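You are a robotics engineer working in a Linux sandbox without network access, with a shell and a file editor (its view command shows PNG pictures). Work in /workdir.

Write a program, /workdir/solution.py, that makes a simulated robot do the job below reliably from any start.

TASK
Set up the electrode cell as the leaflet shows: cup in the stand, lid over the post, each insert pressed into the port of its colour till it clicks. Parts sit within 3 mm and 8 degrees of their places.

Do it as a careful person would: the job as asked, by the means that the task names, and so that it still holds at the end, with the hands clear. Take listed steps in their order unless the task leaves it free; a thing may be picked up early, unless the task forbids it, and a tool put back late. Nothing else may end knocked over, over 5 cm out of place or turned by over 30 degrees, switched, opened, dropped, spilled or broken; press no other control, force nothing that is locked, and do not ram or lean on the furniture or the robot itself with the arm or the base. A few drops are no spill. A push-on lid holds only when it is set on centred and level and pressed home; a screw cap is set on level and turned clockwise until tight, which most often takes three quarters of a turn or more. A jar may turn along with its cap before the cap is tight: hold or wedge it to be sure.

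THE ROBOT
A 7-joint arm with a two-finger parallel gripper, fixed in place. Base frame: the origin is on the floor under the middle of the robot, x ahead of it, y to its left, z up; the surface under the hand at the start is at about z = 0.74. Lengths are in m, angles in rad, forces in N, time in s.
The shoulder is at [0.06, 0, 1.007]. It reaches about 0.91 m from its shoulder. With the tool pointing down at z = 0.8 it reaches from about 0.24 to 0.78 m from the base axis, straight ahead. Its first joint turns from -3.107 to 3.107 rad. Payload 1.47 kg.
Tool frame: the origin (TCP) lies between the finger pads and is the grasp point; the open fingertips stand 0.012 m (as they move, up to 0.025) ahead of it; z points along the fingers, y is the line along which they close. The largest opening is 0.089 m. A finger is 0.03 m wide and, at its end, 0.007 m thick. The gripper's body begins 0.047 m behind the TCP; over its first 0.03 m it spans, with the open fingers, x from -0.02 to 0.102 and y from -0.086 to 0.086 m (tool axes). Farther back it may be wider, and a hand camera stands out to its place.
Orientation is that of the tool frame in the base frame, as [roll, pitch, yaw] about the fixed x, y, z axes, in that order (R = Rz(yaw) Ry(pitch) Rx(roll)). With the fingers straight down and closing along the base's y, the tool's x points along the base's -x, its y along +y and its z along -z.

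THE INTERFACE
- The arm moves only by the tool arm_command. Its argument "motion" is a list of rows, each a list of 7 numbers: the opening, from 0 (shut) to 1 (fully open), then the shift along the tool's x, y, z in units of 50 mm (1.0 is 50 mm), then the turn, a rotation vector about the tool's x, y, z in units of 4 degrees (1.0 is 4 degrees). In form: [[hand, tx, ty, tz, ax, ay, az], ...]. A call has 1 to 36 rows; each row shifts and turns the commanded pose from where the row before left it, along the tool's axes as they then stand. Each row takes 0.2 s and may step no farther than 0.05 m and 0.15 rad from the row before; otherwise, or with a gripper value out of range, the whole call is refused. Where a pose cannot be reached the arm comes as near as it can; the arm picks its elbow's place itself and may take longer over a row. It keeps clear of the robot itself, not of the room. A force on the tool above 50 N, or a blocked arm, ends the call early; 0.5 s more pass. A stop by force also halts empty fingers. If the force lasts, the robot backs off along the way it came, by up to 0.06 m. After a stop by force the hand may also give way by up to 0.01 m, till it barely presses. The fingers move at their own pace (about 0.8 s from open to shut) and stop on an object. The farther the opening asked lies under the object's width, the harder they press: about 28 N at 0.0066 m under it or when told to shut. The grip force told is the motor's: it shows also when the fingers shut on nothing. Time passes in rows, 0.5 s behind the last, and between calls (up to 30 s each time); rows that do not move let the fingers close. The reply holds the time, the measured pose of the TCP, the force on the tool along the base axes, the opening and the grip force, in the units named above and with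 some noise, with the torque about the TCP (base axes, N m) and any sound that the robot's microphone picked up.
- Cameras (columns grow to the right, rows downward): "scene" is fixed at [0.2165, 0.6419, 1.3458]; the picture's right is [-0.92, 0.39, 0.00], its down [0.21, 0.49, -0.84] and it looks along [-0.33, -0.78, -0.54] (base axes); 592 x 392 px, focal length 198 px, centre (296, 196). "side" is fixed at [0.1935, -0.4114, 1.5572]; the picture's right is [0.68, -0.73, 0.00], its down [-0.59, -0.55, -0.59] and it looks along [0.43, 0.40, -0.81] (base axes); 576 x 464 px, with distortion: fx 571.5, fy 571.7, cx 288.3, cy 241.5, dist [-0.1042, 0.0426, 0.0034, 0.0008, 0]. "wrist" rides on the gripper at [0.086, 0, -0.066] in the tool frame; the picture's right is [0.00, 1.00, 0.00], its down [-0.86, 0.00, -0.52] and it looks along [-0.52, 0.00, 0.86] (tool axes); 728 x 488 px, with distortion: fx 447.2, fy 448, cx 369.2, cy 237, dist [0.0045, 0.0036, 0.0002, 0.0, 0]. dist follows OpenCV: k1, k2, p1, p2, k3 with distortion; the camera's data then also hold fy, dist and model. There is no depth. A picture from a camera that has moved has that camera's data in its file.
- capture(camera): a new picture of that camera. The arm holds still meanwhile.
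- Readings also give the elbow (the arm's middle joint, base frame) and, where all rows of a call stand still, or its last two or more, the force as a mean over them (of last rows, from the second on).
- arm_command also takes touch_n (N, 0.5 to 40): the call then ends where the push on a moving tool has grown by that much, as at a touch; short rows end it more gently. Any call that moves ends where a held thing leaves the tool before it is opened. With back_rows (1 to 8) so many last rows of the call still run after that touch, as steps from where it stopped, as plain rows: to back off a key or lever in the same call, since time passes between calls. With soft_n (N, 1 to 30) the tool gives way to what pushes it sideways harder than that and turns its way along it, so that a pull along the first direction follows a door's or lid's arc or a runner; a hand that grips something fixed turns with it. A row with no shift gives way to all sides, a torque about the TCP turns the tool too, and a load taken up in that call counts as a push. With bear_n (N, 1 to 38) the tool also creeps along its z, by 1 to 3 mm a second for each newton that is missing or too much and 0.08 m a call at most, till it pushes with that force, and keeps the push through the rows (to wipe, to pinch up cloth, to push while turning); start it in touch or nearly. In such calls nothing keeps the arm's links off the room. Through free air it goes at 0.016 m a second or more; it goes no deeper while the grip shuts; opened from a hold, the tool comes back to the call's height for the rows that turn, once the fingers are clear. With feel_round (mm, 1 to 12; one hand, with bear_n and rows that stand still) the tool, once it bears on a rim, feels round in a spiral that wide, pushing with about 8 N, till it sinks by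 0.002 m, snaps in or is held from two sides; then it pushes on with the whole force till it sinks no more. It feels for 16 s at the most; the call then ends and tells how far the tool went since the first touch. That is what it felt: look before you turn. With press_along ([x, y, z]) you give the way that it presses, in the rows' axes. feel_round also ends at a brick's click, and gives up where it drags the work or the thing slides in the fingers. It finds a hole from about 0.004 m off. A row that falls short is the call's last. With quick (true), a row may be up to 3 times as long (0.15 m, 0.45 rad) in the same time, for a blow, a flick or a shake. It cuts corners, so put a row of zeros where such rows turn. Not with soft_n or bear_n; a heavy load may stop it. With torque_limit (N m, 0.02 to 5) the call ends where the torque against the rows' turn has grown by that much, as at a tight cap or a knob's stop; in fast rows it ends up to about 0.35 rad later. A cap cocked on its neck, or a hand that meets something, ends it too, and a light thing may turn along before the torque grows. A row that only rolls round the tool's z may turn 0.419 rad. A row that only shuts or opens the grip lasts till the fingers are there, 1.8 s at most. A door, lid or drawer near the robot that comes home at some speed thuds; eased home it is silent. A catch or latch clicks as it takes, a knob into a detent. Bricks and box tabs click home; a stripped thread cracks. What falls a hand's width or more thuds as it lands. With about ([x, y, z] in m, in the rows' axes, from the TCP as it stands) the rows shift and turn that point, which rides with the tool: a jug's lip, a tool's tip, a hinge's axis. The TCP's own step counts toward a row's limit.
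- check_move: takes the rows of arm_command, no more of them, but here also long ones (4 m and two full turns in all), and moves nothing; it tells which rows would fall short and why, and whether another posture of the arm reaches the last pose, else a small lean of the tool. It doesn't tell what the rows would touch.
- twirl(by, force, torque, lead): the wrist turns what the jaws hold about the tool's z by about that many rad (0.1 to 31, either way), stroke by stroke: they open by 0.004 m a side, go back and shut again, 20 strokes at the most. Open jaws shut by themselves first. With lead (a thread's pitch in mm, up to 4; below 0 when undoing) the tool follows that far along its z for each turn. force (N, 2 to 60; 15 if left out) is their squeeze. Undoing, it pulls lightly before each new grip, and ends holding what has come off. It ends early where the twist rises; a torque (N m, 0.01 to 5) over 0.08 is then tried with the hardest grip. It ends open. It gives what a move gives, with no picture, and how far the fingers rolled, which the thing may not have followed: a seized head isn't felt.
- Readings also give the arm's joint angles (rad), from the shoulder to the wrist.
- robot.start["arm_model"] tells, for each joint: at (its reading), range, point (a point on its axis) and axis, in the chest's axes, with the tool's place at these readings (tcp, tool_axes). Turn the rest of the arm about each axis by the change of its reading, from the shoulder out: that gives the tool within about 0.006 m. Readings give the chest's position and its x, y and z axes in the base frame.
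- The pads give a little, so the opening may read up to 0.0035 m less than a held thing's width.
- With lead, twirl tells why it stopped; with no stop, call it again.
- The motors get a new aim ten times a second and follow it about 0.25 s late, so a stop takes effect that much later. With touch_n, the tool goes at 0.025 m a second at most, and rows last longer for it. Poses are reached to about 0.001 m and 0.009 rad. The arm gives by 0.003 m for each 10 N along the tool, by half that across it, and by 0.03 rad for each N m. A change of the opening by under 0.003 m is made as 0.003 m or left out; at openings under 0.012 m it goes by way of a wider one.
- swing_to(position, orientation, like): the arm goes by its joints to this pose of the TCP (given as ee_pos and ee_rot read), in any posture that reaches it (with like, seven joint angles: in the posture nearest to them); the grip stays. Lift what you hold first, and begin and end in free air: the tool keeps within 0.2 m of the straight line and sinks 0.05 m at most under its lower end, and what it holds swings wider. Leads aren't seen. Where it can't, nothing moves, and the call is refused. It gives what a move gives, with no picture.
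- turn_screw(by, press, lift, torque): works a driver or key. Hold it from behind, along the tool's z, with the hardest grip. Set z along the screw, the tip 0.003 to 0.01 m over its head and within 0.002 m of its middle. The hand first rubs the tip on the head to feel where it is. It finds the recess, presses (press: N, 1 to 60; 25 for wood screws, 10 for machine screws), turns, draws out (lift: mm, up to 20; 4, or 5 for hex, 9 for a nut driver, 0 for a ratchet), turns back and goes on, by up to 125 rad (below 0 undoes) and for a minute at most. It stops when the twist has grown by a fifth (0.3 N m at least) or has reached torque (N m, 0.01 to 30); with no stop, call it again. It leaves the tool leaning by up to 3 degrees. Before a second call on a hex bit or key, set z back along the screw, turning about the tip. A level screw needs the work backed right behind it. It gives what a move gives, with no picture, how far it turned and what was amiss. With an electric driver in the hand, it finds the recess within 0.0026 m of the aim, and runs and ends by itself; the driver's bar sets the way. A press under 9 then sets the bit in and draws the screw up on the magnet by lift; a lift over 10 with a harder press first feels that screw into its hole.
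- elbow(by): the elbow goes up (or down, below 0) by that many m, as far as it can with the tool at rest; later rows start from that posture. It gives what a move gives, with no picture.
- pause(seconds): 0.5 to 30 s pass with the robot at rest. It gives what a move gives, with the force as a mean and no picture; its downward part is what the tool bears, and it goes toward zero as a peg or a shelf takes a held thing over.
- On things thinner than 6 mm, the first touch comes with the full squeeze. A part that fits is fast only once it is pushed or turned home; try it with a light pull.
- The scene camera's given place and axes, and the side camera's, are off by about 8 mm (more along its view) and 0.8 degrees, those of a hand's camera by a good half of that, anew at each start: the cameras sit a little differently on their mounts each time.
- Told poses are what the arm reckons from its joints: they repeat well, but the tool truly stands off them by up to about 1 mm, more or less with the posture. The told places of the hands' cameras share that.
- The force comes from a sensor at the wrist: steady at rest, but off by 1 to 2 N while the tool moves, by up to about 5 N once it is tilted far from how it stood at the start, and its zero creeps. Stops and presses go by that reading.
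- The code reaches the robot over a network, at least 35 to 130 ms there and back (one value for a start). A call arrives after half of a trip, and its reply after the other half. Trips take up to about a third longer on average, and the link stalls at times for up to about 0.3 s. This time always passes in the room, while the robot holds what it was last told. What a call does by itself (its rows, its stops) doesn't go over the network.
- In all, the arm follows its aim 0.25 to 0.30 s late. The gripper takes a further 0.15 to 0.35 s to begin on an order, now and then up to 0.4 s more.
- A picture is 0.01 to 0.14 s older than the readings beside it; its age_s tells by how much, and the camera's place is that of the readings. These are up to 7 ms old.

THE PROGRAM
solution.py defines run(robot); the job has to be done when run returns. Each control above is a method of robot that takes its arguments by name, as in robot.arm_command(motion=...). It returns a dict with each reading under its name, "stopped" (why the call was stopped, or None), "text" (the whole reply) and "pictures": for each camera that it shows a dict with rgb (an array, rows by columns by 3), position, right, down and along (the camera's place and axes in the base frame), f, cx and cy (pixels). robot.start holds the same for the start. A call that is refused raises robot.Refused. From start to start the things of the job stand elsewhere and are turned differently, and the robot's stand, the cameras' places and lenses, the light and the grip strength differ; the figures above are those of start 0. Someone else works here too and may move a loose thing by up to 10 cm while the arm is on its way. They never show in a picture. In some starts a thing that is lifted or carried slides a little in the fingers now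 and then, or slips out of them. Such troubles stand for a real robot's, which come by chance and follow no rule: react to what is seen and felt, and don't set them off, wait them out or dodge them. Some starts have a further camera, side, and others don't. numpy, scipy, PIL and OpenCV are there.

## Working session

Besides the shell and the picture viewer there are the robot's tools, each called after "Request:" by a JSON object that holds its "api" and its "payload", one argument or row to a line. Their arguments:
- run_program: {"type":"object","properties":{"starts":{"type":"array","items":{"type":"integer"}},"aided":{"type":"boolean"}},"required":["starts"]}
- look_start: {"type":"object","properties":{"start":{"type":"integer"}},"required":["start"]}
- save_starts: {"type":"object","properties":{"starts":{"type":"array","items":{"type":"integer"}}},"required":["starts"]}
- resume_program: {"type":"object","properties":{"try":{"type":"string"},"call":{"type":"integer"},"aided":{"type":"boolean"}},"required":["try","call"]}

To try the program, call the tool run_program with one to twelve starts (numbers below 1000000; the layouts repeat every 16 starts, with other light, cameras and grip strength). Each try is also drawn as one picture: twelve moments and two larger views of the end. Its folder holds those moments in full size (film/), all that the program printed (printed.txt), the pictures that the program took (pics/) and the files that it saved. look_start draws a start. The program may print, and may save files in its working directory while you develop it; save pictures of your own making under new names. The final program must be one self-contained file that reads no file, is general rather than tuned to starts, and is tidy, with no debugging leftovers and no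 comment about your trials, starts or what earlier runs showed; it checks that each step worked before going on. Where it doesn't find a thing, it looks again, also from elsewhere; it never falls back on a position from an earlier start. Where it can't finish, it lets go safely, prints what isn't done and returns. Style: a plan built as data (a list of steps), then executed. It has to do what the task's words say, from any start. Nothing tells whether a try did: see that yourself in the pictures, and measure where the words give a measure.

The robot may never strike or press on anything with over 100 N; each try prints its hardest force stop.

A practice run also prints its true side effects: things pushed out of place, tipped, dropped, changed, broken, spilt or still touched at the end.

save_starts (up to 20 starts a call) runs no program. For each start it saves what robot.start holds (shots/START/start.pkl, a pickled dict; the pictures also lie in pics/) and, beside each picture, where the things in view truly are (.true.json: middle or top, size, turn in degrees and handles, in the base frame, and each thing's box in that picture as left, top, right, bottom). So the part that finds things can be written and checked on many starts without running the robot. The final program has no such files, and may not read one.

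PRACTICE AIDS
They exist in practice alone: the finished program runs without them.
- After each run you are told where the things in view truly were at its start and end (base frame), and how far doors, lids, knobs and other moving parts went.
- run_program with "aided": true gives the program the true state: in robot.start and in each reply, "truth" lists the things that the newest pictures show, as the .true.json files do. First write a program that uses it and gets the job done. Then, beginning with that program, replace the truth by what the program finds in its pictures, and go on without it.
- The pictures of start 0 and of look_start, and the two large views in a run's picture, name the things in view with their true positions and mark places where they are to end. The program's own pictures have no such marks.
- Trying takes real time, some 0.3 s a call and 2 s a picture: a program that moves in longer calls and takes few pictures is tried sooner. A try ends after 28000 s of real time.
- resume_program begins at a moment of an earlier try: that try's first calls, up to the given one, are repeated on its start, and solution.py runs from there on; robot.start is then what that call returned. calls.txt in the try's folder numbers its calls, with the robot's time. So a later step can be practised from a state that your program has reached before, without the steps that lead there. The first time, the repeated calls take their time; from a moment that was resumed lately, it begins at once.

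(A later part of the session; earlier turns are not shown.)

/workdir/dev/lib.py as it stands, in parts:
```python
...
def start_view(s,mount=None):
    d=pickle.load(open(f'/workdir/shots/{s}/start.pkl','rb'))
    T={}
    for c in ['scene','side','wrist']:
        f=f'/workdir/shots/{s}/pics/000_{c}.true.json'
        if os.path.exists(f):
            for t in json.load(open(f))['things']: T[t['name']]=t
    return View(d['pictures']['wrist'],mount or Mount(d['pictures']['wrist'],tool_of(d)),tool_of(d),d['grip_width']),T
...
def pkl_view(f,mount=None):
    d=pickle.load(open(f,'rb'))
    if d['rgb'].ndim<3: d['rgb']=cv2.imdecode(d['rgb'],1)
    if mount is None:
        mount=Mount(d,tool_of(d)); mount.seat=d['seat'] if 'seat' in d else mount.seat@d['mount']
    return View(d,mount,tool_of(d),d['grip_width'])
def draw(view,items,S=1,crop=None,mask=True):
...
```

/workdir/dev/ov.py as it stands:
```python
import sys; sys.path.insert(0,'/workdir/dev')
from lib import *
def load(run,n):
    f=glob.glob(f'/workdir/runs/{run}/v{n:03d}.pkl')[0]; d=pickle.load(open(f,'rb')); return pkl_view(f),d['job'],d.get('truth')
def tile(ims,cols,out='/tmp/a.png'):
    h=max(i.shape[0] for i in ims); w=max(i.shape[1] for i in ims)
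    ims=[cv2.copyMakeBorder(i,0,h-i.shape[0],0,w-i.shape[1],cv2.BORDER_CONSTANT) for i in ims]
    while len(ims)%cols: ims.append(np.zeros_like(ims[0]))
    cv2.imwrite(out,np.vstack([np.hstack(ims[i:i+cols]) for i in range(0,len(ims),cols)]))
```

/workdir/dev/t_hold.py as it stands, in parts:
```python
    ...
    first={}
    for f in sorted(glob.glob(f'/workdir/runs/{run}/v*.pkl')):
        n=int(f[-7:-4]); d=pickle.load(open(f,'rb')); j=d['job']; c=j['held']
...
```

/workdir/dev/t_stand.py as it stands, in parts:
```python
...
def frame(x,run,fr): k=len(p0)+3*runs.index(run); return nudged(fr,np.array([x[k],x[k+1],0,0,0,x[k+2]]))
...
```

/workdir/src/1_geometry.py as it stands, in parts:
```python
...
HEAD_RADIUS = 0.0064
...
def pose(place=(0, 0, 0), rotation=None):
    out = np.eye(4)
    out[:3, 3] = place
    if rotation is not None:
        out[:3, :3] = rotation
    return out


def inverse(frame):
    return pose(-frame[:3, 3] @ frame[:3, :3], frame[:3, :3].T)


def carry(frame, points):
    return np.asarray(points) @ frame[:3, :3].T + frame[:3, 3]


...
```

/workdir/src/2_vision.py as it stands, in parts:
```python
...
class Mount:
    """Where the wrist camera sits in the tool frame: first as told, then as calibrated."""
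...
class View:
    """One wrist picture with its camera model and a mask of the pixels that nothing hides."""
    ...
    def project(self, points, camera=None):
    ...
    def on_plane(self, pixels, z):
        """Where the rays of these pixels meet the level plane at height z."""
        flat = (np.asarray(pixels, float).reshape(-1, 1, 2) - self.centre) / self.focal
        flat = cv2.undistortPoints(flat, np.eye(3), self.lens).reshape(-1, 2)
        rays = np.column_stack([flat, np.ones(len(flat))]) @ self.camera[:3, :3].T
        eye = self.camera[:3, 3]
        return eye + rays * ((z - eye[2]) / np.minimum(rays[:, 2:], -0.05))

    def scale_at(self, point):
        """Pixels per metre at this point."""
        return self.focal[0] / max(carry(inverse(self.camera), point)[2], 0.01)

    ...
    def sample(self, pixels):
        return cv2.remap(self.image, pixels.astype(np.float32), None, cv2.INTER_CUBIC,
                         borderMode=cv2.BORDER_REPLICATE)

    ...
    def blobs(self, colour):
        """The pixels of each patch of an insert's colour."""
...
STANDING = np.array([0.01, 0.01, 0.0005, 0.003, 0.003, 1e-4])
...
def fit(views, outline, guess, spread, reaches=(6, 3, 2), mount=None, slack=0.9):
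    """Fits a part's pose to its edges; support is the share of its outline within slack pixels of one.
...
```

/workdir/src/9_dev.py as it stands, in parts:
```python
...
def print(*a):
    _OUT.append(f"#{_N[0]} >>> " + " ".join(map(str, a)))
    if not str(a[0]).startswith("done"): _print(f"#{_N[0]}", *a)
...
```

Request:
{"api": "run_program", "payload": {
  "starts": [32,33,34,35,36,38],
  "aided": true
}}

```text
start 32: the program ran to its end; ended at 139 s after 84 calls; force stops 0; side effects: none; picture: runs/011_start32/film.png
truly, at the start (base frame, m): cell stand middle [0.562, -0.027, 0.797], turned 176.0 degrees; glass cell cup middle [0.573, 0.269, 0.783], turned 103.0 degrees; cell lid middle [0.598, 0.128, 0.757], turned -105.0 degrees; port stopper middle [0.583, -0.34, 0.816], turned -98.0 degrees; gas inlet tube middle [0.588, -0.304, 0.803], turned -98.0 degrees; counter electrode middle [0.593, -0.269, 0.812], turned -98.0 degrees; reference electrode middle [0.598, -0.233, 0.819], turned -98.0 degrees; working electrode middle [0.602, -0.197, 0.827], turned -98.0 degrees; cell parts board middle [0.61, 0.218, 0.744], turned -79.0 degrees
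truly, at the end (base frame, m): cell stand middle [0.562, -0.027, 0.797], turned 176.0 degrees; glass cell cup middle [0.655, 0.054, 0.768], turned -92.0 degrees; cell lid middle [0.525, 0.089, 0.75], turned 76.0 degrees; port stopper middle [0.583, -0.34, 0.816], turned -98.0 degrees; gas inlet tube middle [0.588, -0.304, 0.803], turned -98.0 degrees; counter electrode middle [0.593, -0.269, 0.812], turned -98.0 degrees; reference electrode middle [0.598, -0.233, 0.819], turned -98.0 degrees; working electrode middle [0.602, -0.197, 0.827], turned -98.0 degrees; electrode holder middle [0.593, -0.269, 0.778], turned -98.0 degrees; cell leaflet middle [0.808, 0.031, 0.873], turned -90.0 degrees; blue scrub top middle [0.847, -0.382, 0.788], its own corners (two of the hem, then the upper outer ends) [[0.753, -0.391, 0.747], [0.857, -0.363, 0.746], [0.766, -0.512, 0.756], [0.778, -0.323, 0.745]], the middle of its top edge [0.957, -0.415, 0.749], 12% lying open; laundry basket middle [0.855, -0.405, 0.785], turned -90.0 degrees

start 33: the program crashed; ended at 48 s after 29 calls; force stops 0; side effects: none; picture: runs/011_start33/film.png
truly, at the start (base frame, m): cell stand middle [0.611, 0.097, 0.797], turned -114.0 degrees; glass cell cup middle [0.516, 0.414, 0.781], turned -31.0 degrees; cell lid middle [0.521, 0.249, 0.757], turned -29.0 degrees; port stopper middle [0.579, -0.233, 0.816], turned -96.0 degrees; gas inlet tube middle [0.583, -0.197, 0.803], turned -96.0 degrees; counter electrode middle [0.587, -0.162, 0.812], turned -96.0 degrees; reference electrode middle [0.591, -0.126, 0.819], turned -96.0 degrees; working electrode middle [0.595, -0.09, 0.827], turned -96.0 degrees; cell parts board middle [0.544, 0.31, 0.744],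 turned -73.0 degrees; electrode holder middle [0.587, -0.162, 0.778], turned -96.0 degrees; cell leaflet middle [0.816, 0.146, 0.873], turned -89.0 degrees
truly, at the end (base frame, m): cell stand middle [0.611, 0.097, 0.797], turned -114.0 degrees; glass cell cup middle [0.516, 0.414, 0.781], turned -31.0 degrees; cell lid middle [0.521, 0.249, 0.757], turned -29.0 degrees; port stopper middle [0.579, -0.233, 0.816], turned -96.0 degrees; gas inlet tube middle [0.583, -0.197, 0.803], turned -96.0 degrees; counter electrode middle [0.587, -0.162, 0.812], turned -96.0 degrees; reference electrode middle [0.591, -0.126, 0.819], turned -96.0 degrees; working electrode middle [0.595, -0.09, 0.827], turned -96.0 degrees; cell parts board middle [0.544, 0.31, 0.744], turned -73.0 degrees; cell leaflet middle [0.816, 0.146, 0.873], turned -89.0 degrees; electrode holder middle [0.587, -0.162, 0.778], turned -96.0 degrees
Traceback (most recent call last):
  File "solution.py", line 1296, in run
    try: globals().get('_dev_run', _run)(_Spy(robot))
         ~~~~~~~~~~~~~~~~~~~~~~~~~~~~~~~^^^^^^^^^^^^^
  File "solution.py", line 1301, in _dev_run
    job = Job(robot); job.get_bearings()
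                      ~~~~~~~~~~~~~~~~^^
  File "solution.py", line 1138, in get_bearings
    self.travel(arm.viewpoint(point + beside * spoke(arm.bearing(point) + np.pi / 2), yaw, lean, range_))
    ~~~~~~~~~~~^^^^^^^^^^^^^^^^^^^^^^^^^^^^^^^^^^^^^^^^^^^^^^^^^^^^^^^^^^^^^^^^^^^^^^^^^^^^^^^^^^^^^^^^^^
  File "solution.py", line 969, in travel
    arm.go(self.raised(target, height))
    ~~~~~~^^^^^^^^^^^^^^^^^^^^^^^^^^^^^
  File "solution.py", line 691, in go
    raise Trouble("the hand did not get to its place")
<run_path>.Trouble: the hand did not get to its place

start 34: the program ran to its end; ended at 368 s after 224 calls; force stops 0; side effects: cell counter on the floor; picture: runs/011_start34/film.png
truly, at the start (base frame, m): cell stand middle [0.561, 0.141, 0.797], turned 9.0 degrees; glass cell cup middle [0.585, 0.444, 0.783], turned 18.0 degrees; cell lid middle [0.618, 0.287, 0.757], turned -86.0 degrees; port stopper middle [0.568, -0.184, 0.816], turned -75.0 degrees; gas inlet tube middle [0.559, -0.149, 0.803], turned -75.0 degrees; counter electrode middle [0.55, -0.115, 0.812], turned -75.0 degrees; reference electrode middle [0.541, -0.08, 0.819], turned -75.0 degrees; working electrode middle [0.532, -0.045, 0.827], turned -75.0 degrees; cell parts board middle [0.56, 0.359, 0.744], turned -88.0 degrees; electrode holder middle [0.55, -0.115, 0.778], turned -75.0 degrees; cell leaflet middle [0.817, 0.213, 0.873], turned -97.0 degrees
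truly, at the end (base frame, m): cell stand middle [0.561, 0.141, 0.797], turned 9.0 degrees; glass cell cup middle [0.561, 0.136, 0.797], turned 77.0 degrees; cell lid middle [0.559, 0.149, 0.834], turned 8.0 degrees; port stopper middle [0.651, 0.113, 0.747], turned -76.0 degrees; gas inlet tube middle [0.566, -0.16, 0.803], turned 5.0 degrees; counter electrode middle [0.346, -0.619, 0.007], turned 45.0 degrees; reference electrode middle [0.343, 0.335, 0.747], turned 7.0 degrees; working electrode middle [0.468, 0.028, 0.747], turned 35.0 degrees; electrode holder middle [0.556, -0.126, 0.778], turned -74.0 degrees; blue scrub top middle [0.797, -0.232, 0.788], its own corners (two of the hem, then the upper outer ends) [[0.703, -0.241, 0.747], [0.807, -0.213, 0.746], [0.716, -0.362, 0.756], [0.728, -0.173, 0.745]], the middle of its top edge [0.907, -0.265, 0.749], 12% lying open; laundry basket middle [0.805, -0.255, 0.785], turned -90.0 degrees; ball mill cord middle [0.983, -0.32, 0.984]

start 35: the program ran to its end; ended at 311 s after 192 calls; force stops 0; side effects: cell counter on the floor; picture: runs/011_start35/film.png
truly, at the start (base frame, m): cell stand middle [0.707, -0.06, 0.797], turned 36.0 degrees; glass cell cup middle [0.707, 0.201, 0.783], turned -11.0 degrees; cell lid middle [0.6, 0.236, 0.755], turned 72.0 degrees; port stopper middle [0.645, -0.363, 0.816], turned -82.0 degrees; gas inlet tube middle [0.64, -0.328, 0.803], turned -82.0 degrees; counter electrode middle [0.635, -0.292, 0.812], turned -82.0 degrees; reference electrode middle [0.63, -0.256, 0.819], turned -82.0 degrees; working electrode middle [0.625, -0.221, 0.827], turned -82.0 degrees; electrode holder middle [0.635, -0.292, 0.778], turned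 -82.0 degrees
truly, at the end (base frame, m): cell stand middle [0.707, -0.06, 0.797], turned 36.0 degrees; glass cell cup middle [0.71, -0.065, 0.797], turned -57.0 degrees; cell lid middle [0.703, -0.054, 0.834], turned 36.0 degrees; port stopper middle [0.804, -0.23, 0.747], turned -71.0 degrees; gas inlet tube middle [0.786, -0.216, 0.747], turned -31.0 degrees; counter electrode middle [0.354, -0.482, 0.007], turned 99.0 degrees; reference electrode middle [0.541, -0.122, 0.747], turned 154.0 degrees; working electrode middle [0.695, -0.059, 0.856], turned -76.0 degrees; electrode holder middle [0.635, -0.292, 0.778], turned -82.0 degrees; cell leaflet middle [0.912, -0.002, 0.873], turned -90.0 degrees

start 36: the program ran to its end; ended at 348 s after 201 calls; force stops 0; side effects: cell stopper on the floor; picture: runs/011_start36/film.png
truly, at the start (base frame, m): cell stand middle [0.719, 0.06, 0.797], turned -117.0 degrees; glass cell cup middle [0.643, 0.311, 0.783], turned -131.0 degrees; cell lid middle [0.635, 0.205, 0.757], turned 100.0 degrees; port stopper middle [0.619, -0.276, 0.816], turned -102.0 degrees; gas inlet tube middle [0.627, -0.24, 0.803], turned -102.0 degrees; counter electrode middle [0.634, -0.205, 0.812], turned -102.0 degrees; reference electrode middle [0.642, -0.17, 0.819], turned -102.0 degrees; working electrode middle [0.65, -0.135, 0.826], turned -102.0 degrees; electrode holder middle [0.634, -0.205, 0.778], turned -102.0 degrees
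truly, at the end (base frame, m): cell stand middle [0.719, 0.06, 0.797], turned -117.0 degrees; glass cell cup middle [0.714, 0.062, 0.797], turned -131.0 degrees; cell lid middle [0.725, 0.056, 0.834], turned -116.0 degrees; port stopper middle [0.027, 0.468, 0.007], turned 90.0 degrees; gas inlet tube middle [0.748, -0.072, 0.747], turned 150.0 degrees; counter electrode middle [0.571, -0.082, 0.747], turned -98.0 degrees; reference electrode middle [0.703, -0.045, 0.756], turned -76.0 degrees; working electrode middle [0.807, 0.243, 0.747], turned -30.0 degrees; electrode holder middle [0.634, -0.205, 0.778], turned -103.0 degrees; blue scrub top middle [0.897, -0.332, 0.788], its own corners (two of the hem, then the upper outer ends) [[0.803, -0.341, 0.747], [0.907, -0.313, 0.746], [0.816, -0.462, 0.756], [0.828, -0.273, 0.745]], the middle of its top edge [1.007, -0.365, 0.749], 12% lying open; cell leaflet middle [0.92, 0.039, 0.873], turned -92.0 degrees

start 38: the program ran to its end; ended at 583 s after 355 calls; force stops 0; side effects: none; picture: runs/011_start38/film.png
truly, at the start (base frame, m): cell stand middle [0.616, 0.096, 0.797], turned -156.0 degrees; glass cell cup middle [0.621, 0.368, 0.783], turned 9.0 degrees; cell lid middle [0.61, 0.249, 0.757], turned -93.0 degrees; port stopper middle [0.651, -0.232, 0.816], turned -98.0 degrees; gas inlet tube middle [0.656, -0.196, 0.803], turned -98.0 degrees; counter electrode middle [0.661, -0.161, 0.812], turned -98.0 degrees; reference electrode middle [0.666, -0.125, 0.819], turned -98.0 degrees; working electrode middle [0.672, -0.09, 0.827], turned -98.0 degrees; electrode holder middle [0.661, -0.161, 0.778], turned -98.0 degrees
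truly, at the end (base frame, m): cell stand middle [0.616, 0.096, 0.797], turned -156.0 degrees; glass cell cup middle [0.614, 0.101, 0.797], turned -51.0 degrees; cell lid middle [0.591, -0.102, 0.754], turned 79.0 degrees; port stopper middle [0.651, -0.232, 0.816], turned -99.0 degrees; gas inlet tube middle [0.656, -0.196, 0.803], turned -98.0 degrees; counter electrode middle [0.662, -0.161, 0.812], turned -111.0 degrees; reference electrode middle [0.667, -0.125, 0.819], turned -110.0 degrees; working electrode middle [0.672, -0.089, 0.827], turned -113.0 degrees; electrode holder middle [0.662, -0.161, 0.778], turned -98.0 degrees; blue scrub top middle [0.897, -0.282, 0.788], its own corners (two of the hem, then the upper outer ends) [[0.803, -0.291, 0.747], [0.907, -0.263, 0.746], [0.816, -0.412, 0.756], [0.828, -0.223, 0.745]], the middle of its top edge [1.007, -0.315, 0.749], 12% lying open; laundry basket middle [0.905, -0.305, 0.785], turned -90.0 degrees
```

```bash
cd /workdir; export OMP_NUM_THREADS=1; tail -12 runs/011_start33/notes.txt | cut -c1-330; echo; grep -h 'DROP' runs/011*/notes.txt; grep -n 'left the tool' runs/011_start38/notes.txt | cut -c1-150
```

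```text
#20 search lid [527.5 239.1 755.5] h-28.4 z[0.002 -0.007] s0.97/346
  .21 t38.6 arm_c 20  p[0.4568, 0.2044, 0.8787] F[-0.01, -0.98, -0.32] w0.0889 g0.1 j7 2.908 
  .22 t39.9 arm_c 3  p[0.4567, 0.2044, 0.8787] F[-0.25, -0.23, -0.26] w0.0889 g0.0 j7 2.906 
#23 track lid [527.9 238.5 753.7] h-31.1 z[-0.152 0.101] s0.15/346 [527.3 238.4 755.4] h-31.3 z[-0.272 0.087] s0.17/346
#23 search lid [519.0 230.7 750.9] h-28.8 z[-0.003 0.010] s1.00/346
  .24 t42.5 arm_c 7  p[0.5252, 0.2351, 0.8861] F[-0.18, 0.25, 0.5] w0.0889 g0.0 j7 2.786 
  .25 t43.7 arm_c 3  p[0.5251, 0.2348, 0.8873] F[-0.08, 0.01, -0.24] w0.0889 g0.0 j7 2.777 
#26 track lid [518.6 231.0 751.2] h-27.3 z[0.007 0.034] s0.11/346 [528.4 234.5 772.5] h-30.4 z[-0.044 -0.155] s0.16/346
#26 search lid [510.5 227.2 753.7] h-28.4 z[-0.005 0.002] s0.99/346
  .27 t45.9 arm_c 19  p[0.5166, 0.2126, 0.8913] F[0.4, -0.1, -0.3] w0.0889 g0.1 j7 3.06 {'out of reach, approached as far as the arm can': 'row 7 (row 7: joint 6, 7 at its end (1 is at the shoulder); short by 0'}
  .28 t46.7 arm_c 13  p[0.515, 0.2109, 0.8908] F[-0.1, -0.1, 0.0] w0.0889 g0.0 j7 3.06 {'out of reach, approached as far as the arm can': 'row 1 (row 1: joint 6, 7 at its end (1 is at the shoulder); short by 0'}
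  .29 t47.6 arm_c 13  p[0.5148, 0.2093, 0.8912] F[0.0, -0.2, -0.1] w0.0889 g0.1 j7 3.063 {'out of reach, approached as far as the arm can': 'row 1 (row 1: joint 6, 7 at its end (1 is at the shoulder); short by 0'}

#46 DROP cup [0.5654, 0.0422, 0.9397]
#67 DROP lid [0.5709, 0.0508, 0.9053]
#102 DROP black [0.5642, 0.1213, 0.9599]
#158 DROP red [0.5564, -0.127, 1.0243]
#186 DROP blue [0.5671, 0.1496, 1.0366]
#207 DROP green [0.5435, 0.0449, 1.009]
#99 DROP black [0.7189, -0.0775, 0.9585]
#117 DROP yellow [0.6734, -0.2118, 1.0175]
#135 DROP red [0.6905, -0.1127, 1.0245]
#153 DROP blue [0.7056, -0.0483, 1.0379]
#175 DROP green [0.6955, -0.0594, 0.9652]
#111 DROP black [0.6808, -0.0079, 0.9593]
#130 DROP yellow [0.6744, -0.0588, 1.0168]
#148 DROP red [0.6639, -0.0997, 1.0238]
#166 DROP blue [0.716, 0.0483, 1.0372]
#184 DROP green [0.7292, 0.0612, 1.0103]
```

```bash
cd /workdir; export OMP_NUM_THREADS=1; cat > /tmp/t.py <<'E'
import sys; sys.path.insert(0,'/workdir/dev')
from ov import *
ims=[]
for run,ks in (('011_start32',(-4,-2)),('011_start34',(-2,)),('011_start35',(-1,)),('011_start36',(-2,)),('011_start38',(-1,))):
    fs=sorted(glob.glob(f'/workdir/runs/{run}/v*.pkl'))
    for k in ks:
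        im=draw(pkl_view(fs[k]),[],0.75,mask=False); cv2.putText(im,run+fs[k][-8:-4],(4,16),0,.5,(0,0,255),2); ims.append(im)
tile(ims,3)
E
python3 /tmp/t.py
```

```text
(no output)
```

View /tmp/a.png

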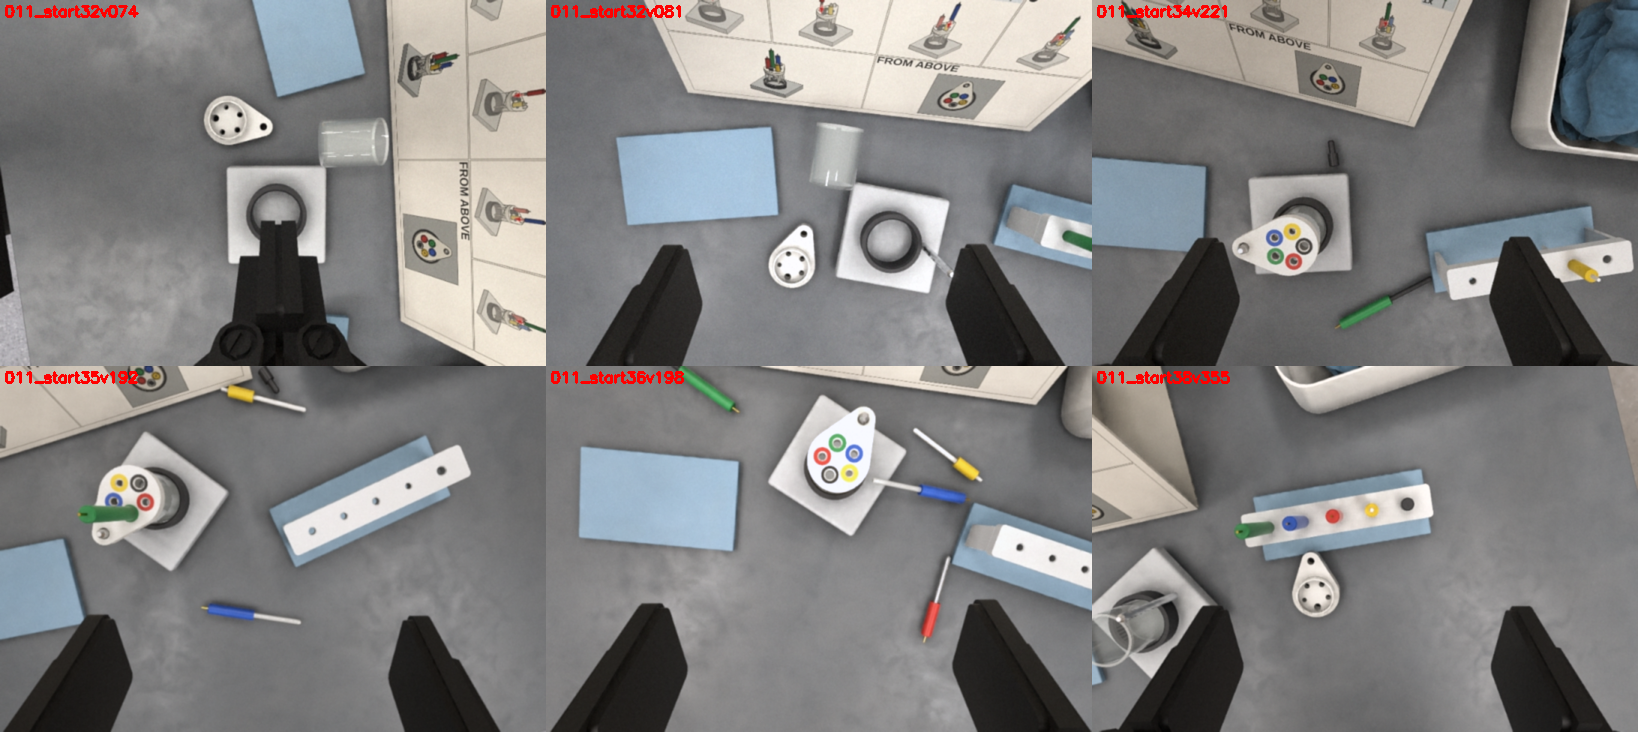

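```bash
cd /workdir; export OMP_NUM_THREADS=1; grep -v 'track\|stock' runs/011_start38/notes.txt | awk -F'[#. ]+' '$2>62 && $2<92' | cut -c1-165; python3 - <<'E'
import pickle,numpy as np
np.set_printoptions(precision=3,suppress=True,linewidth=200)
L=pickle.load(open('runs/011_start33/log.pkl','rb'))
for i,(n,k,r) in enumerate(L):
    if 'joint angles' in r and n!='capture': print(i+1,r['joint angles'],r['elbow'])
d=pickle.load(open('shots/1/start.pkl','rb')); print(d['arm_model'])
E
```

```text
  .63 t102.8 arm_c 3  p[0.6142, 0.1004, 0.8902] F[0.11, -0.08, -0.33] w0.0719 g0.0 j7 1.208 
  .64 t109.3 arm_c 30  p[0.6059, 0.2462, 0.8965] F[0.48, -0.33, -0.26] w0.0719 g0.1 j7 -2.058 
  .65 t113.1 arm_c 16 ['touch_n=8'] p[0.6079, 0.2457, 0.8276] F[0.38, -0.18, -0.18] w0.0719 g0.0 j7 -2.094 
#66 plan pick lid [3.8 9.4 10.8] h68.2 z[-0.209 -0.524] 77.628 (0.016 -2.35)
#66 approach ['lid'] (-0.16 0.23 0.11) 0.294
  .67 t114.7 arm_c 3  p[0.6079, 0.2458, 0.8277] F[0.31, -0.15, -0.18] w0.0719 g0.0 j7 -2.094 
  .68 t118.2 arm_c 15 ['touch_n=4'] p[0.6075, 0.2457, 0.7772] F[0.43, -0.26, -0.16] w0.0719 g0.0 j7 -2.103 
  .69 t120.3 arm_c 3  p[0.6075, 0.2456, 0.7768] F[0.53, -0.27, -0.35] w0.0576 g27.7 j7 -2.105 
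  .70 t122.2 arm_c 7  p[0.6079, 0.2453, 0.8176] F[0.25, -0.05, -0.9] w0.0576 g27.8 j7 -2.091 
#71 hold lid moved (-0.49 0.16 0.33) (0.10 -0.06 0.45) [3.1 0.5 13.7] h63.7 z[0.567 -0.003] s1.00/293
  .72 t123.9 arm_c 5  p[0.6055, 0.2446, 0.903] F[0.43, -0.2, -0.66] w0.0576 g27.6 j7 -2.037 
  .73 t126.6 arm_c 11  p[0.614, 0.0911, 0.9009] F[0.4, 0.05, -0.74] w0.0576 g27.2 j7 -1.251 
  .74 t128.2 arm_c 5 ['touch_n=8'] p[0.6145, 0.0912, 0.8876] F[0.34, 0.22, -0.71] w0.0576 g28.3 j7 -1.243 
#75 hold lid moved (-0.004 0.001 0.040) (-0.12 0.017 -0.010) [3.1 0.5 13.6] h63.8 z[0.565 -0.002] s0.98/293
#75 search stand None
  .76 t129.7 arm_c 3  p[0.6139, 0.0914, 0.9002] F[0.44, 0.06, -0.78] w0.0576 g28.4 j7 -1.239 
  .77 t133.1 arm_c 14  p[0.5733, 0.0917, 1.0603] F[0.07, 0.27, -0.64] w0.0576 g27.9 j7 0.325 
  .78 t134.2 arm_c 3  p[0.5733, 0.0917, 1.0604] F[0.2, 0.29, -0.86] w0.0576 g28.3 j7 0.325 
#79 approach ['stand', 'cup'] (40.83 -0.07 -170.96) 81.738
  .80 t137.7 arm_c 14  p[0.6133, 0.0915, 0.9015] F[0.38, 0.15, -0.96] w0.0576 g27.5 j7 -1.25 
  .81 t139.3 arm_c 5 ['touch_n=8'] p[0.6145, 0.091, 0.8897] F[0.39, -0.08, -0.51] w0.0576 g27.8 j7 -1.26 
#82 hold lid moved (0.006 0.015 -0.05) (0.07 -0.016 -0.000) [3.0 0.5 13.7] h63.7 z[0.566 -0.003] s0.98/293
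#82 search stand None
  .83 t140.8 arm_c 3  p[0.614, 0.0915, 0.9018] F[0.29, 0.14, -0.79] w0.0576 g27.8 j7 -1.257 
  .84 t144.2 arm_c 14  p[0.5736, 0.0927, 1.0602] F[-0.15, 0.21, -0.63] w0.0576 g27.5 j7 0.3 
  .85 t145.3 arm_c 3  p[0.5731, 0.0918, 1.0609] F[0.05, 0.08, -0.83] w0.0576 g28.1 j7 0.311 
#86 approach ['stand', 'cup'] (41.16 -0.23 -171.56) 81.979
  .87 t148.8 arm_c 14  p[0.6137, 0.0919, 0.9013] F[0.2, 0.1, -0.95] w0.0576 g28.4 j7 -1.285 
  .88 t150.3 arm_c 5 ['touch_n=8'] p[0.6143, 0.0922, 0.8897] F[0.31, 0.08, -0.8] w0.0576 g27.4 j7 -1.29 
#89 hold lid moved (0.006 0.010 -0.020) (0.05 0.015 -0.005) [3.0 0.5 13.7] h63.7 z[0.567 -0.003] s0.98/293
#89 search stand None
  .90 t151.9 arm_c 3  p[0.614, 0.0922, 0.9017] F[0.33, 0.27, -0.83] w0.0576 g27.9 j7 -1.285 
  .91 t155.2 arm_c 14  p[0.5728, 0.0912, 1.0604] F[-0.04, -0.01, -0.63] w0.0576 g27.5 j7 0.288 
1 [1.042, -0.375, -0.658, 2.087, -0.23, 1.365, -2.672] [0.0529, -0.076, 1.295]
2 [0.909, 0.108, -0.394, 1.794, 0.059, 0.799, -0.04] [0.125, 0.0511, 1.2931]
3 [0.909, 0.108, -0.394, 1.794, 0.059, 0.799, -0.04] [0.125, 0.0511, 1.2931]
5 [0.675, -0.063, -0.546, 1.976, -0.044, 0.773, 0.031] [0.098, -0.0051, 1.3021]
6 [0.675, -0.063, -0.543, 1.976, -0.056, 0.768, 0.04] [0.098, -0.0051, 1.3021]
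8 [0.417, -0.003, -0.728, 1.922, -0.003, 0.773, 0.007] [0.1091, -0.0161, 1.2998]
9 [0.419, -0.005, -0.728, 1.922, -0.005, 0.773, 0.007] [0.1091, -0.0161, 1.2998]
11 [0.84, -0.042, -0.126, 2.189, -0.002, 0.695, -0.002] [0.0919, 0.0249, 1.302]
12 [0.838, -0.035, -0.126, 2.187, -0.003, 0.691, 0.007] [0.0931, 0.0271, 1.302]
13 [0.838, -0.035, -0.124, 2.187, -0.017, 0.693, 0.017] [0.0931, 0.0271, 1.302]
15 [0.646, 0.185, -0.487, 2.131, 0.747, 0.956, -1.974] [0.1541, 0.0401, 1.2861]
16 [0.646, 0.185, -0.487, 2.131, 0.745, 0.955, -1.974] [0.1539, 0.0399, 1.2872]
18 [0.929, 0.096, -0.312, 2.178, -0.213, 0.791, -1.909] [0.1189, 0.053, 1.294]
19 [0.929, 0.096, -0.312, 2.178, -0.213, 0.789, -1.908] [0.1189, 0.052, 1.2938]
21 [0.503, -0.019, -0.073, 2.368, -2.941, -0.099, 2.908] [0.103, 0.0194, 1.3011]
22 [0.503, -0.019, -0.073, 2.368, -2.939, -0.099, 2.906] [0.103, 0.0194, 1.3011]
24 [0.846, 0.855, -0.759, 1.213, -2.562, -1.241, 2.786] [0.2499, 0.16, 1.17]
25 [0.843, 0.845, -0.756, 1.227, -2.555, -1.234, 2.777] [0.249, 0.159, 1.1731]
27 [1.096, 1.306, -1.639, 1.48, -1.735, -1.656, 3.06] [0.2361, 0.2272, 1.087]
28 [1.108, 1.302, -1.641, 1.51, -1.733, -1.649, 3.06] [0.2319, 0.229, 1.0881]
29 [1.108, 1.302, -1.642, 1.515, -1.733, -1.648, 3.063] [0.2319, 0.229, 1.0881]
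{'at': [-1.00967, 0.03351, 0.24033, 1.75423, -0.00838, 1.35333, 2.37382], 'range': [[-3.05433, 3.05433], [-2.02458, 2.05949], [-3.05433, 3.05433], [-0.05236, 3.15905], [-3.05433, 3.05433], [-1.65806, 3.10669], [-3.05433, 3.05433]], 'point': [[0.06, 0.0, 0.0], [0.06, 0.0, 0.0], [0.0652, -0.0083, 0.2928], [0.1029, -0.0448, 0.2911], [0.3551, -0.2892, 0.2934], [0.3551, -0.2892, 0.2934], [0.4099, -0.3421, 0.1965]], 'axis': [[0.0, 0.0, 1.0], [0.8467, 0.5321, 0.0], [0.0179, -0.0284, 0.9994], [0.6958, 0.7182, 0.008], [0.7027, -0.6784, -0.2144], [0.6945, 0.7195, -0.0002], [0.0008, -0.0011, -1.0]], 'slides': [False, False, False, False, False, False, False], 'tcp': [0.41, -0.3422, 0.0467], 'tool_axes': [[-1.0, 0.0, -0.0008], [0.0, 1.0, -0.0011], [0.0008, -0.0011, -1.0]]}
```

```bash
cd /workdir; export OMP_NUM_THREADS=1; grep -v '^  \.' runs/011_start38/notes.txt | awk -F'[#. ]+' '$2>25 && $2<64' | grep -v 'track cup' | cut -c1-150 | head -40
```

```text
#26 track lid [598.8 250.4 765.1] h-91.7 z[0.006 0.050] s0.54/346 [597.4 249.5 762.8] h-92.7 z[-0.009 0.006] s1.00/346
#29 track lid [598.2 252.2 763.0] h-92.7 z[0.006 -0.002] s0.97/346 [598.2 252.1 763.0] h-92.7 z[0.007 -0.002] s0.97/346
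#32 track lid [598.7 249.3 762.6] h-93.0 z[-0.000 0.005] s1.00/346 [598.7 249.3 762.6] h-92.9 z[-0.001 0.004] s1.00/346
#35 track lid [598.8 249.0 761.7] h-93.0 z[-0.007 0.007] s0.99/346 [598.8 249.0 761.7] h-93.0 z[-0.007 0.007] s0.99/346
#35 mount [2.1 1.2 -4.5] h-0.3 z[-0.010 -0.001] [598.3 250.0 767.0] h-92.8 z[0.000 -0.002] s0.98/2768
#35 stock stand [614.7 101.1 763.5] h-155.8 z[-0.000 -0.000] s0.96/219
#35 stock cup [621.3 368.3 819.2] h-0.0 z[-0.010 0.003] s1.00/144
#35 stock lid [598.6 250.9 768.4] h-92.6 z[-0.007 0.015] s0.99/346
#35 stock black [651.6 -232.3 815.3] h-0.0 z[-0.000 0.002] s1.00/70
#35 stock yellow [597.3 248.7 815.5] h0.0 z[0.001 0.001] s0.66/74
#35 stock red [662.0 -160.8 815.3] h-0.0 z[0.000 -0.001] s0.87/69
#35 stock blue [667.3 -125.1 815.2] h0.0 z[-0.002 -0.001] s1.00/74
#35 stock green [672.3 -89.2 815.3] h-0.0 z[-0.001 0.001] s1.00/75
#36 plan pick cup [0.0 0.0 -2.2] h-165.0 z[0.000 0.000] 0.069 (0.05 0.32)
#39 plan pick cup [0.0 0.0 -2.2] h-165.0 z[0.000 -0.000] 0.055 (0.05 0.32)
#39 approach ['cup'] (0.90 -1.20 -0.23) 0.810
#44 hold cup moved (0.009 0.43 -0.15) (0.14 -0.12 0.000) [0.4 0.4 -1.1] h-0.0 z[0.002 -0.002] s1.00/98
#48 hold cup moved (-0.017 0.001 0.007) (-0.006 0.007 -0.000) [0.4 0.4 -1.1] h-0.0 z[0.002 -0.002] s1.00/98
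#48 track stand [614.9 100.9 761.5] h-156.1 z[-0.000 -0.000] s0.86/176 [615.6 99.8 762.5] h-155.6 z[-0.000 -0.000] s0.74/178
#48 approach ['stand'] (-0.24 0.025 -2.31) 0.361
#51 hold cup moved (0.003 -0.004 -0.000) (-0.006 0.013 -0.000) [0.4 0.4 -1.1] h-0.0 z[0.002 -0.002] s1.00/97
#51 track stand [614.5 100.8 761.3] h-155.9 z[-0.000 -0.000] s0.82/161 [614.5 100.7 761.4] h-155.9 z[-0.000 -0.000] s0.82/161
#51 approach ['stand'] (-0.45 -0.24 -0.14) 0.298
#53 lower (0.25 0.040 0.84) True
#57 lower (0.35 -0.16 0.84) (-3.36 -1.46 8.65)
#61 track stand [614.6 100.8 761.3] h-156.0 z[-0.000 -0.000] s0.80/199 [614.7 100.5 761.7] h-156.0 z[-0.000 -0.000] s0.74/198
#61 search stand [614.6 100.8 761.3] h-156.0 z[-0.000 -0.000] s0.80/199
#61 in place cup True (-0.58 0.48 0.90) (-0.25 -0.35 134.56)
#62 plan pick lid [3.8 9.4 10.8] h68.2 z[-0.209 -0.524] 78.073 (0.017 -2.36)
```

```bash
cd /workdir; export OMP_NUM_THREADS=1; cat > /tmp/t.py <<'E'
import sys; sys.path.insert(0,'/workdir/dev')
from ov import *
run='011_start38'
fs=sorted(glob.glob(f'/workdir/runs/{run}/v*.pkl')); mount=pkl_view(fs[12]).mount
ims=[]
for f in fs[:3]:
    v=pkl_view(f,mount); it=[]
    for px in v.blobs('yellow'):
        middle = v.on_plane(px.mean(0), .8155 + .015)[0]; area = len(px) / v.scale_at(middle) ** 2
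        s=fit([v], partial(head_outline, 'yellow'), pose((*middle[:2], .8155)), STANDING, (8, 5, 3, 2))
        print(f[-8:],px.mean(0).round(),len(px),round(area/HEAD_RADIUS**2,2),s.frame[:3,3].round(3),round(s.support,2),s.count); it.append((partial(head_outline,'yellow'),s.frame))
    ims.append(draw(v,it,.8,mask=False))
tile(ims,3)
hsv=cv2.cvtColor(v.image, cv2.COLOR_RGB2HSV); p=v.project(np.array([.656,-.196,.84])).round().astype(int); print(p,hsv[p[1]-6:p[1]+7:3,p[0]-6:p[0]+7:3].round(2).reshape(-1,3).T)
E
python3 /tmp/t.py
```

```text
v004.pkl [495.  36.] 75 0.96 [0.772 0.318 0.816] 0.55 74
v004.pkl [675. 199.] 81 1.09 [0.736 0.14  0.815] 0.35 75
v004.pkl [445. 280.] 216 3.04 [0.597 0.249 0.815] 0.66 74
v007.pkl [84. 12.] 67 0.85 [0.772 0.287 0.816] 0.17 53
v007.pkl [340.  85.] 69 0.9 [0.744 0.103 0.816] 0.64 73
v007.pkl [717. 248.] 232 3.19 [ 0.657 -0.192  0.815] 0.56 45
v007.pkl [179. 254.] 217 3.05 [0.607 0.205 0.816] 0.28 75
v010.pkl [378. 190.] 264 3.57 [ 0.657 -0.197  0.815] 1.0 6
v010.pkl [  9. 192.] 62 0.86 [0.742 0.077 0.816] 0.7 30
[378 192] [[4.6340e+01 4.6560e+01 4.6450e+01 4.7060e+01 4.6880e+01 4.6620e+01
  4.5220e+01 4.3320e+01 4.5270e+01 4.7200e+01 4.7030e+01 4.5880e+01
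  4.5020e+01 4.4640e+01 4.6620e+01 4.7670e+01 4.7450e+01 4.6190e+01
  4.6390e+01 4.6940e+01 4.3900e+01 4.6270e+01 4.6430e+01 4.6460e+01
  4.4580e+01]
 [6.7000e-01 7.5000e-01 6.7000e-01 7.2000e-01 6.9000e-01 7.5000e-01
  5.7000e-01 1.6000e-01 4.5000e-01 7.3000e-01 7.2000e-01 6.1000e-01
  2.1000e-01 4.8000e-01 7.3000e-01 6.0000e-01 7.3000e-01 6.9000e-01
  7.3000e-01 6.6000e-01 2.7000e-01 5.5000e-01 6.3000e-01 5.6000e-01
  3.1000e-01]
 [2.4088e+02 2.4790e+02 2.4640e+02 2.5531e+02 2.5434e+02 2.4790e+02
  2.4189e+02 2.6041e+02 2.5104e+02 2.5442e+02 2.5401e+02 2.4950e+02
  2.5990e+02 2.4505e+02 2.5219e+02 2.5571e+02 2.6081e+02 2.4785e+02
  2.4534e+02 2.4875e+02 2.3465e+02 2.4800e+02 2.4588e+02 2.4940e+02
  2.3099e+02]]
```

View /tmp/a.png

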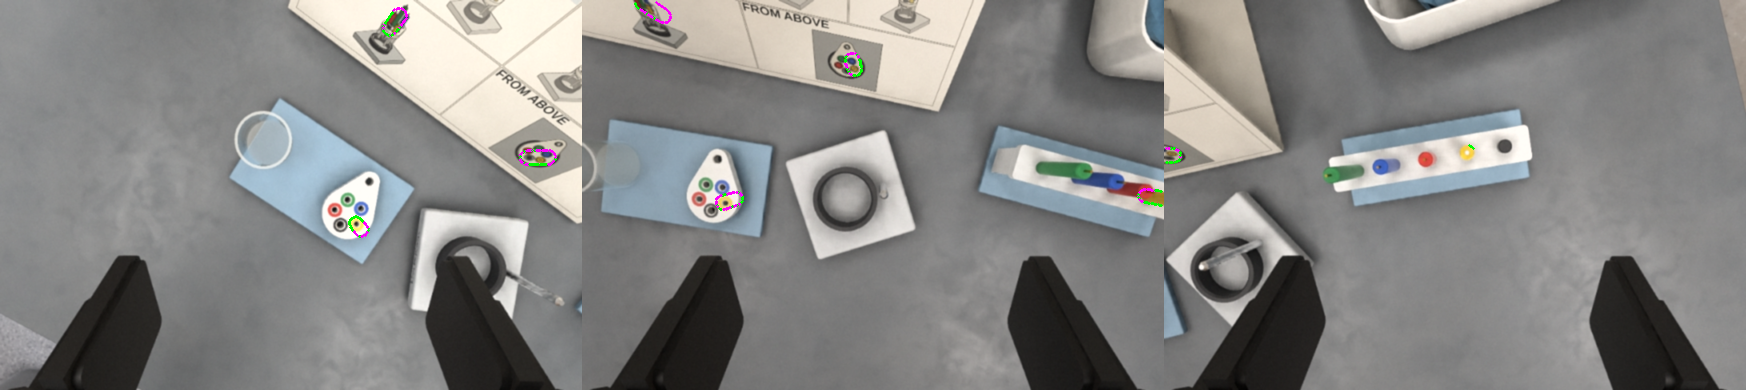

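```bash
cd /workdir; export OMP_NUM_THREADS=1; cat > /tmp/t.py <<'E'
import sys; sys.path.insert(0,'/workdir/dev')
from ov import *
ims=[]
for s in range(16):
    d=pickle.load(open(f'/workdir/shots/{s}/start.pkl','rb'))
    xs,ys=np.meshgrid(np.arange(1.1,0.1,-.004),np.arange(.8,-.8,-.004),indexing='ij'); P=np.dstack([xs,ys,np.full_like(xs,.74)])
    out=np.zeros(xs.shape+(3,),np.uint8)
    for c in ('scene','side'):
        if c not in d['pictures']: continue
        p=d['pictures'][c]; v=View(p,Mount(p,np.eye(4)),np.eye(4),.05); px=v.project(P); h,w=v.clear.shape
        q=carry(inverse(v.camera),P)
        ok=(px[...,0]>0)&(px[...,0]<w)&(px[...,1]>0)&(px[...,1]<h)&(q[...,2]>.05)&(np.hypot(q[...,0],q[...,1])/q[...,2]<(2 if c=='scene' else .8))
        out[ok]=np.clip(v.sample(px)[ok][:,::-1],0,255)
    for x in (.3,.4,.5): r=int((1.1-x)/.004); out[r,::6]=(0,0,255)
    for y in (-.4,0,.4): out[::6,int((.8-y)/.004)]=(0,0,255)
    cv2.putText(out,str(s),(4,16),0,.6,(0,255,255),2); ims.append(out)
tile(ims,4)
E
python3 /tmp/t.py
```

```text
(no output)
```

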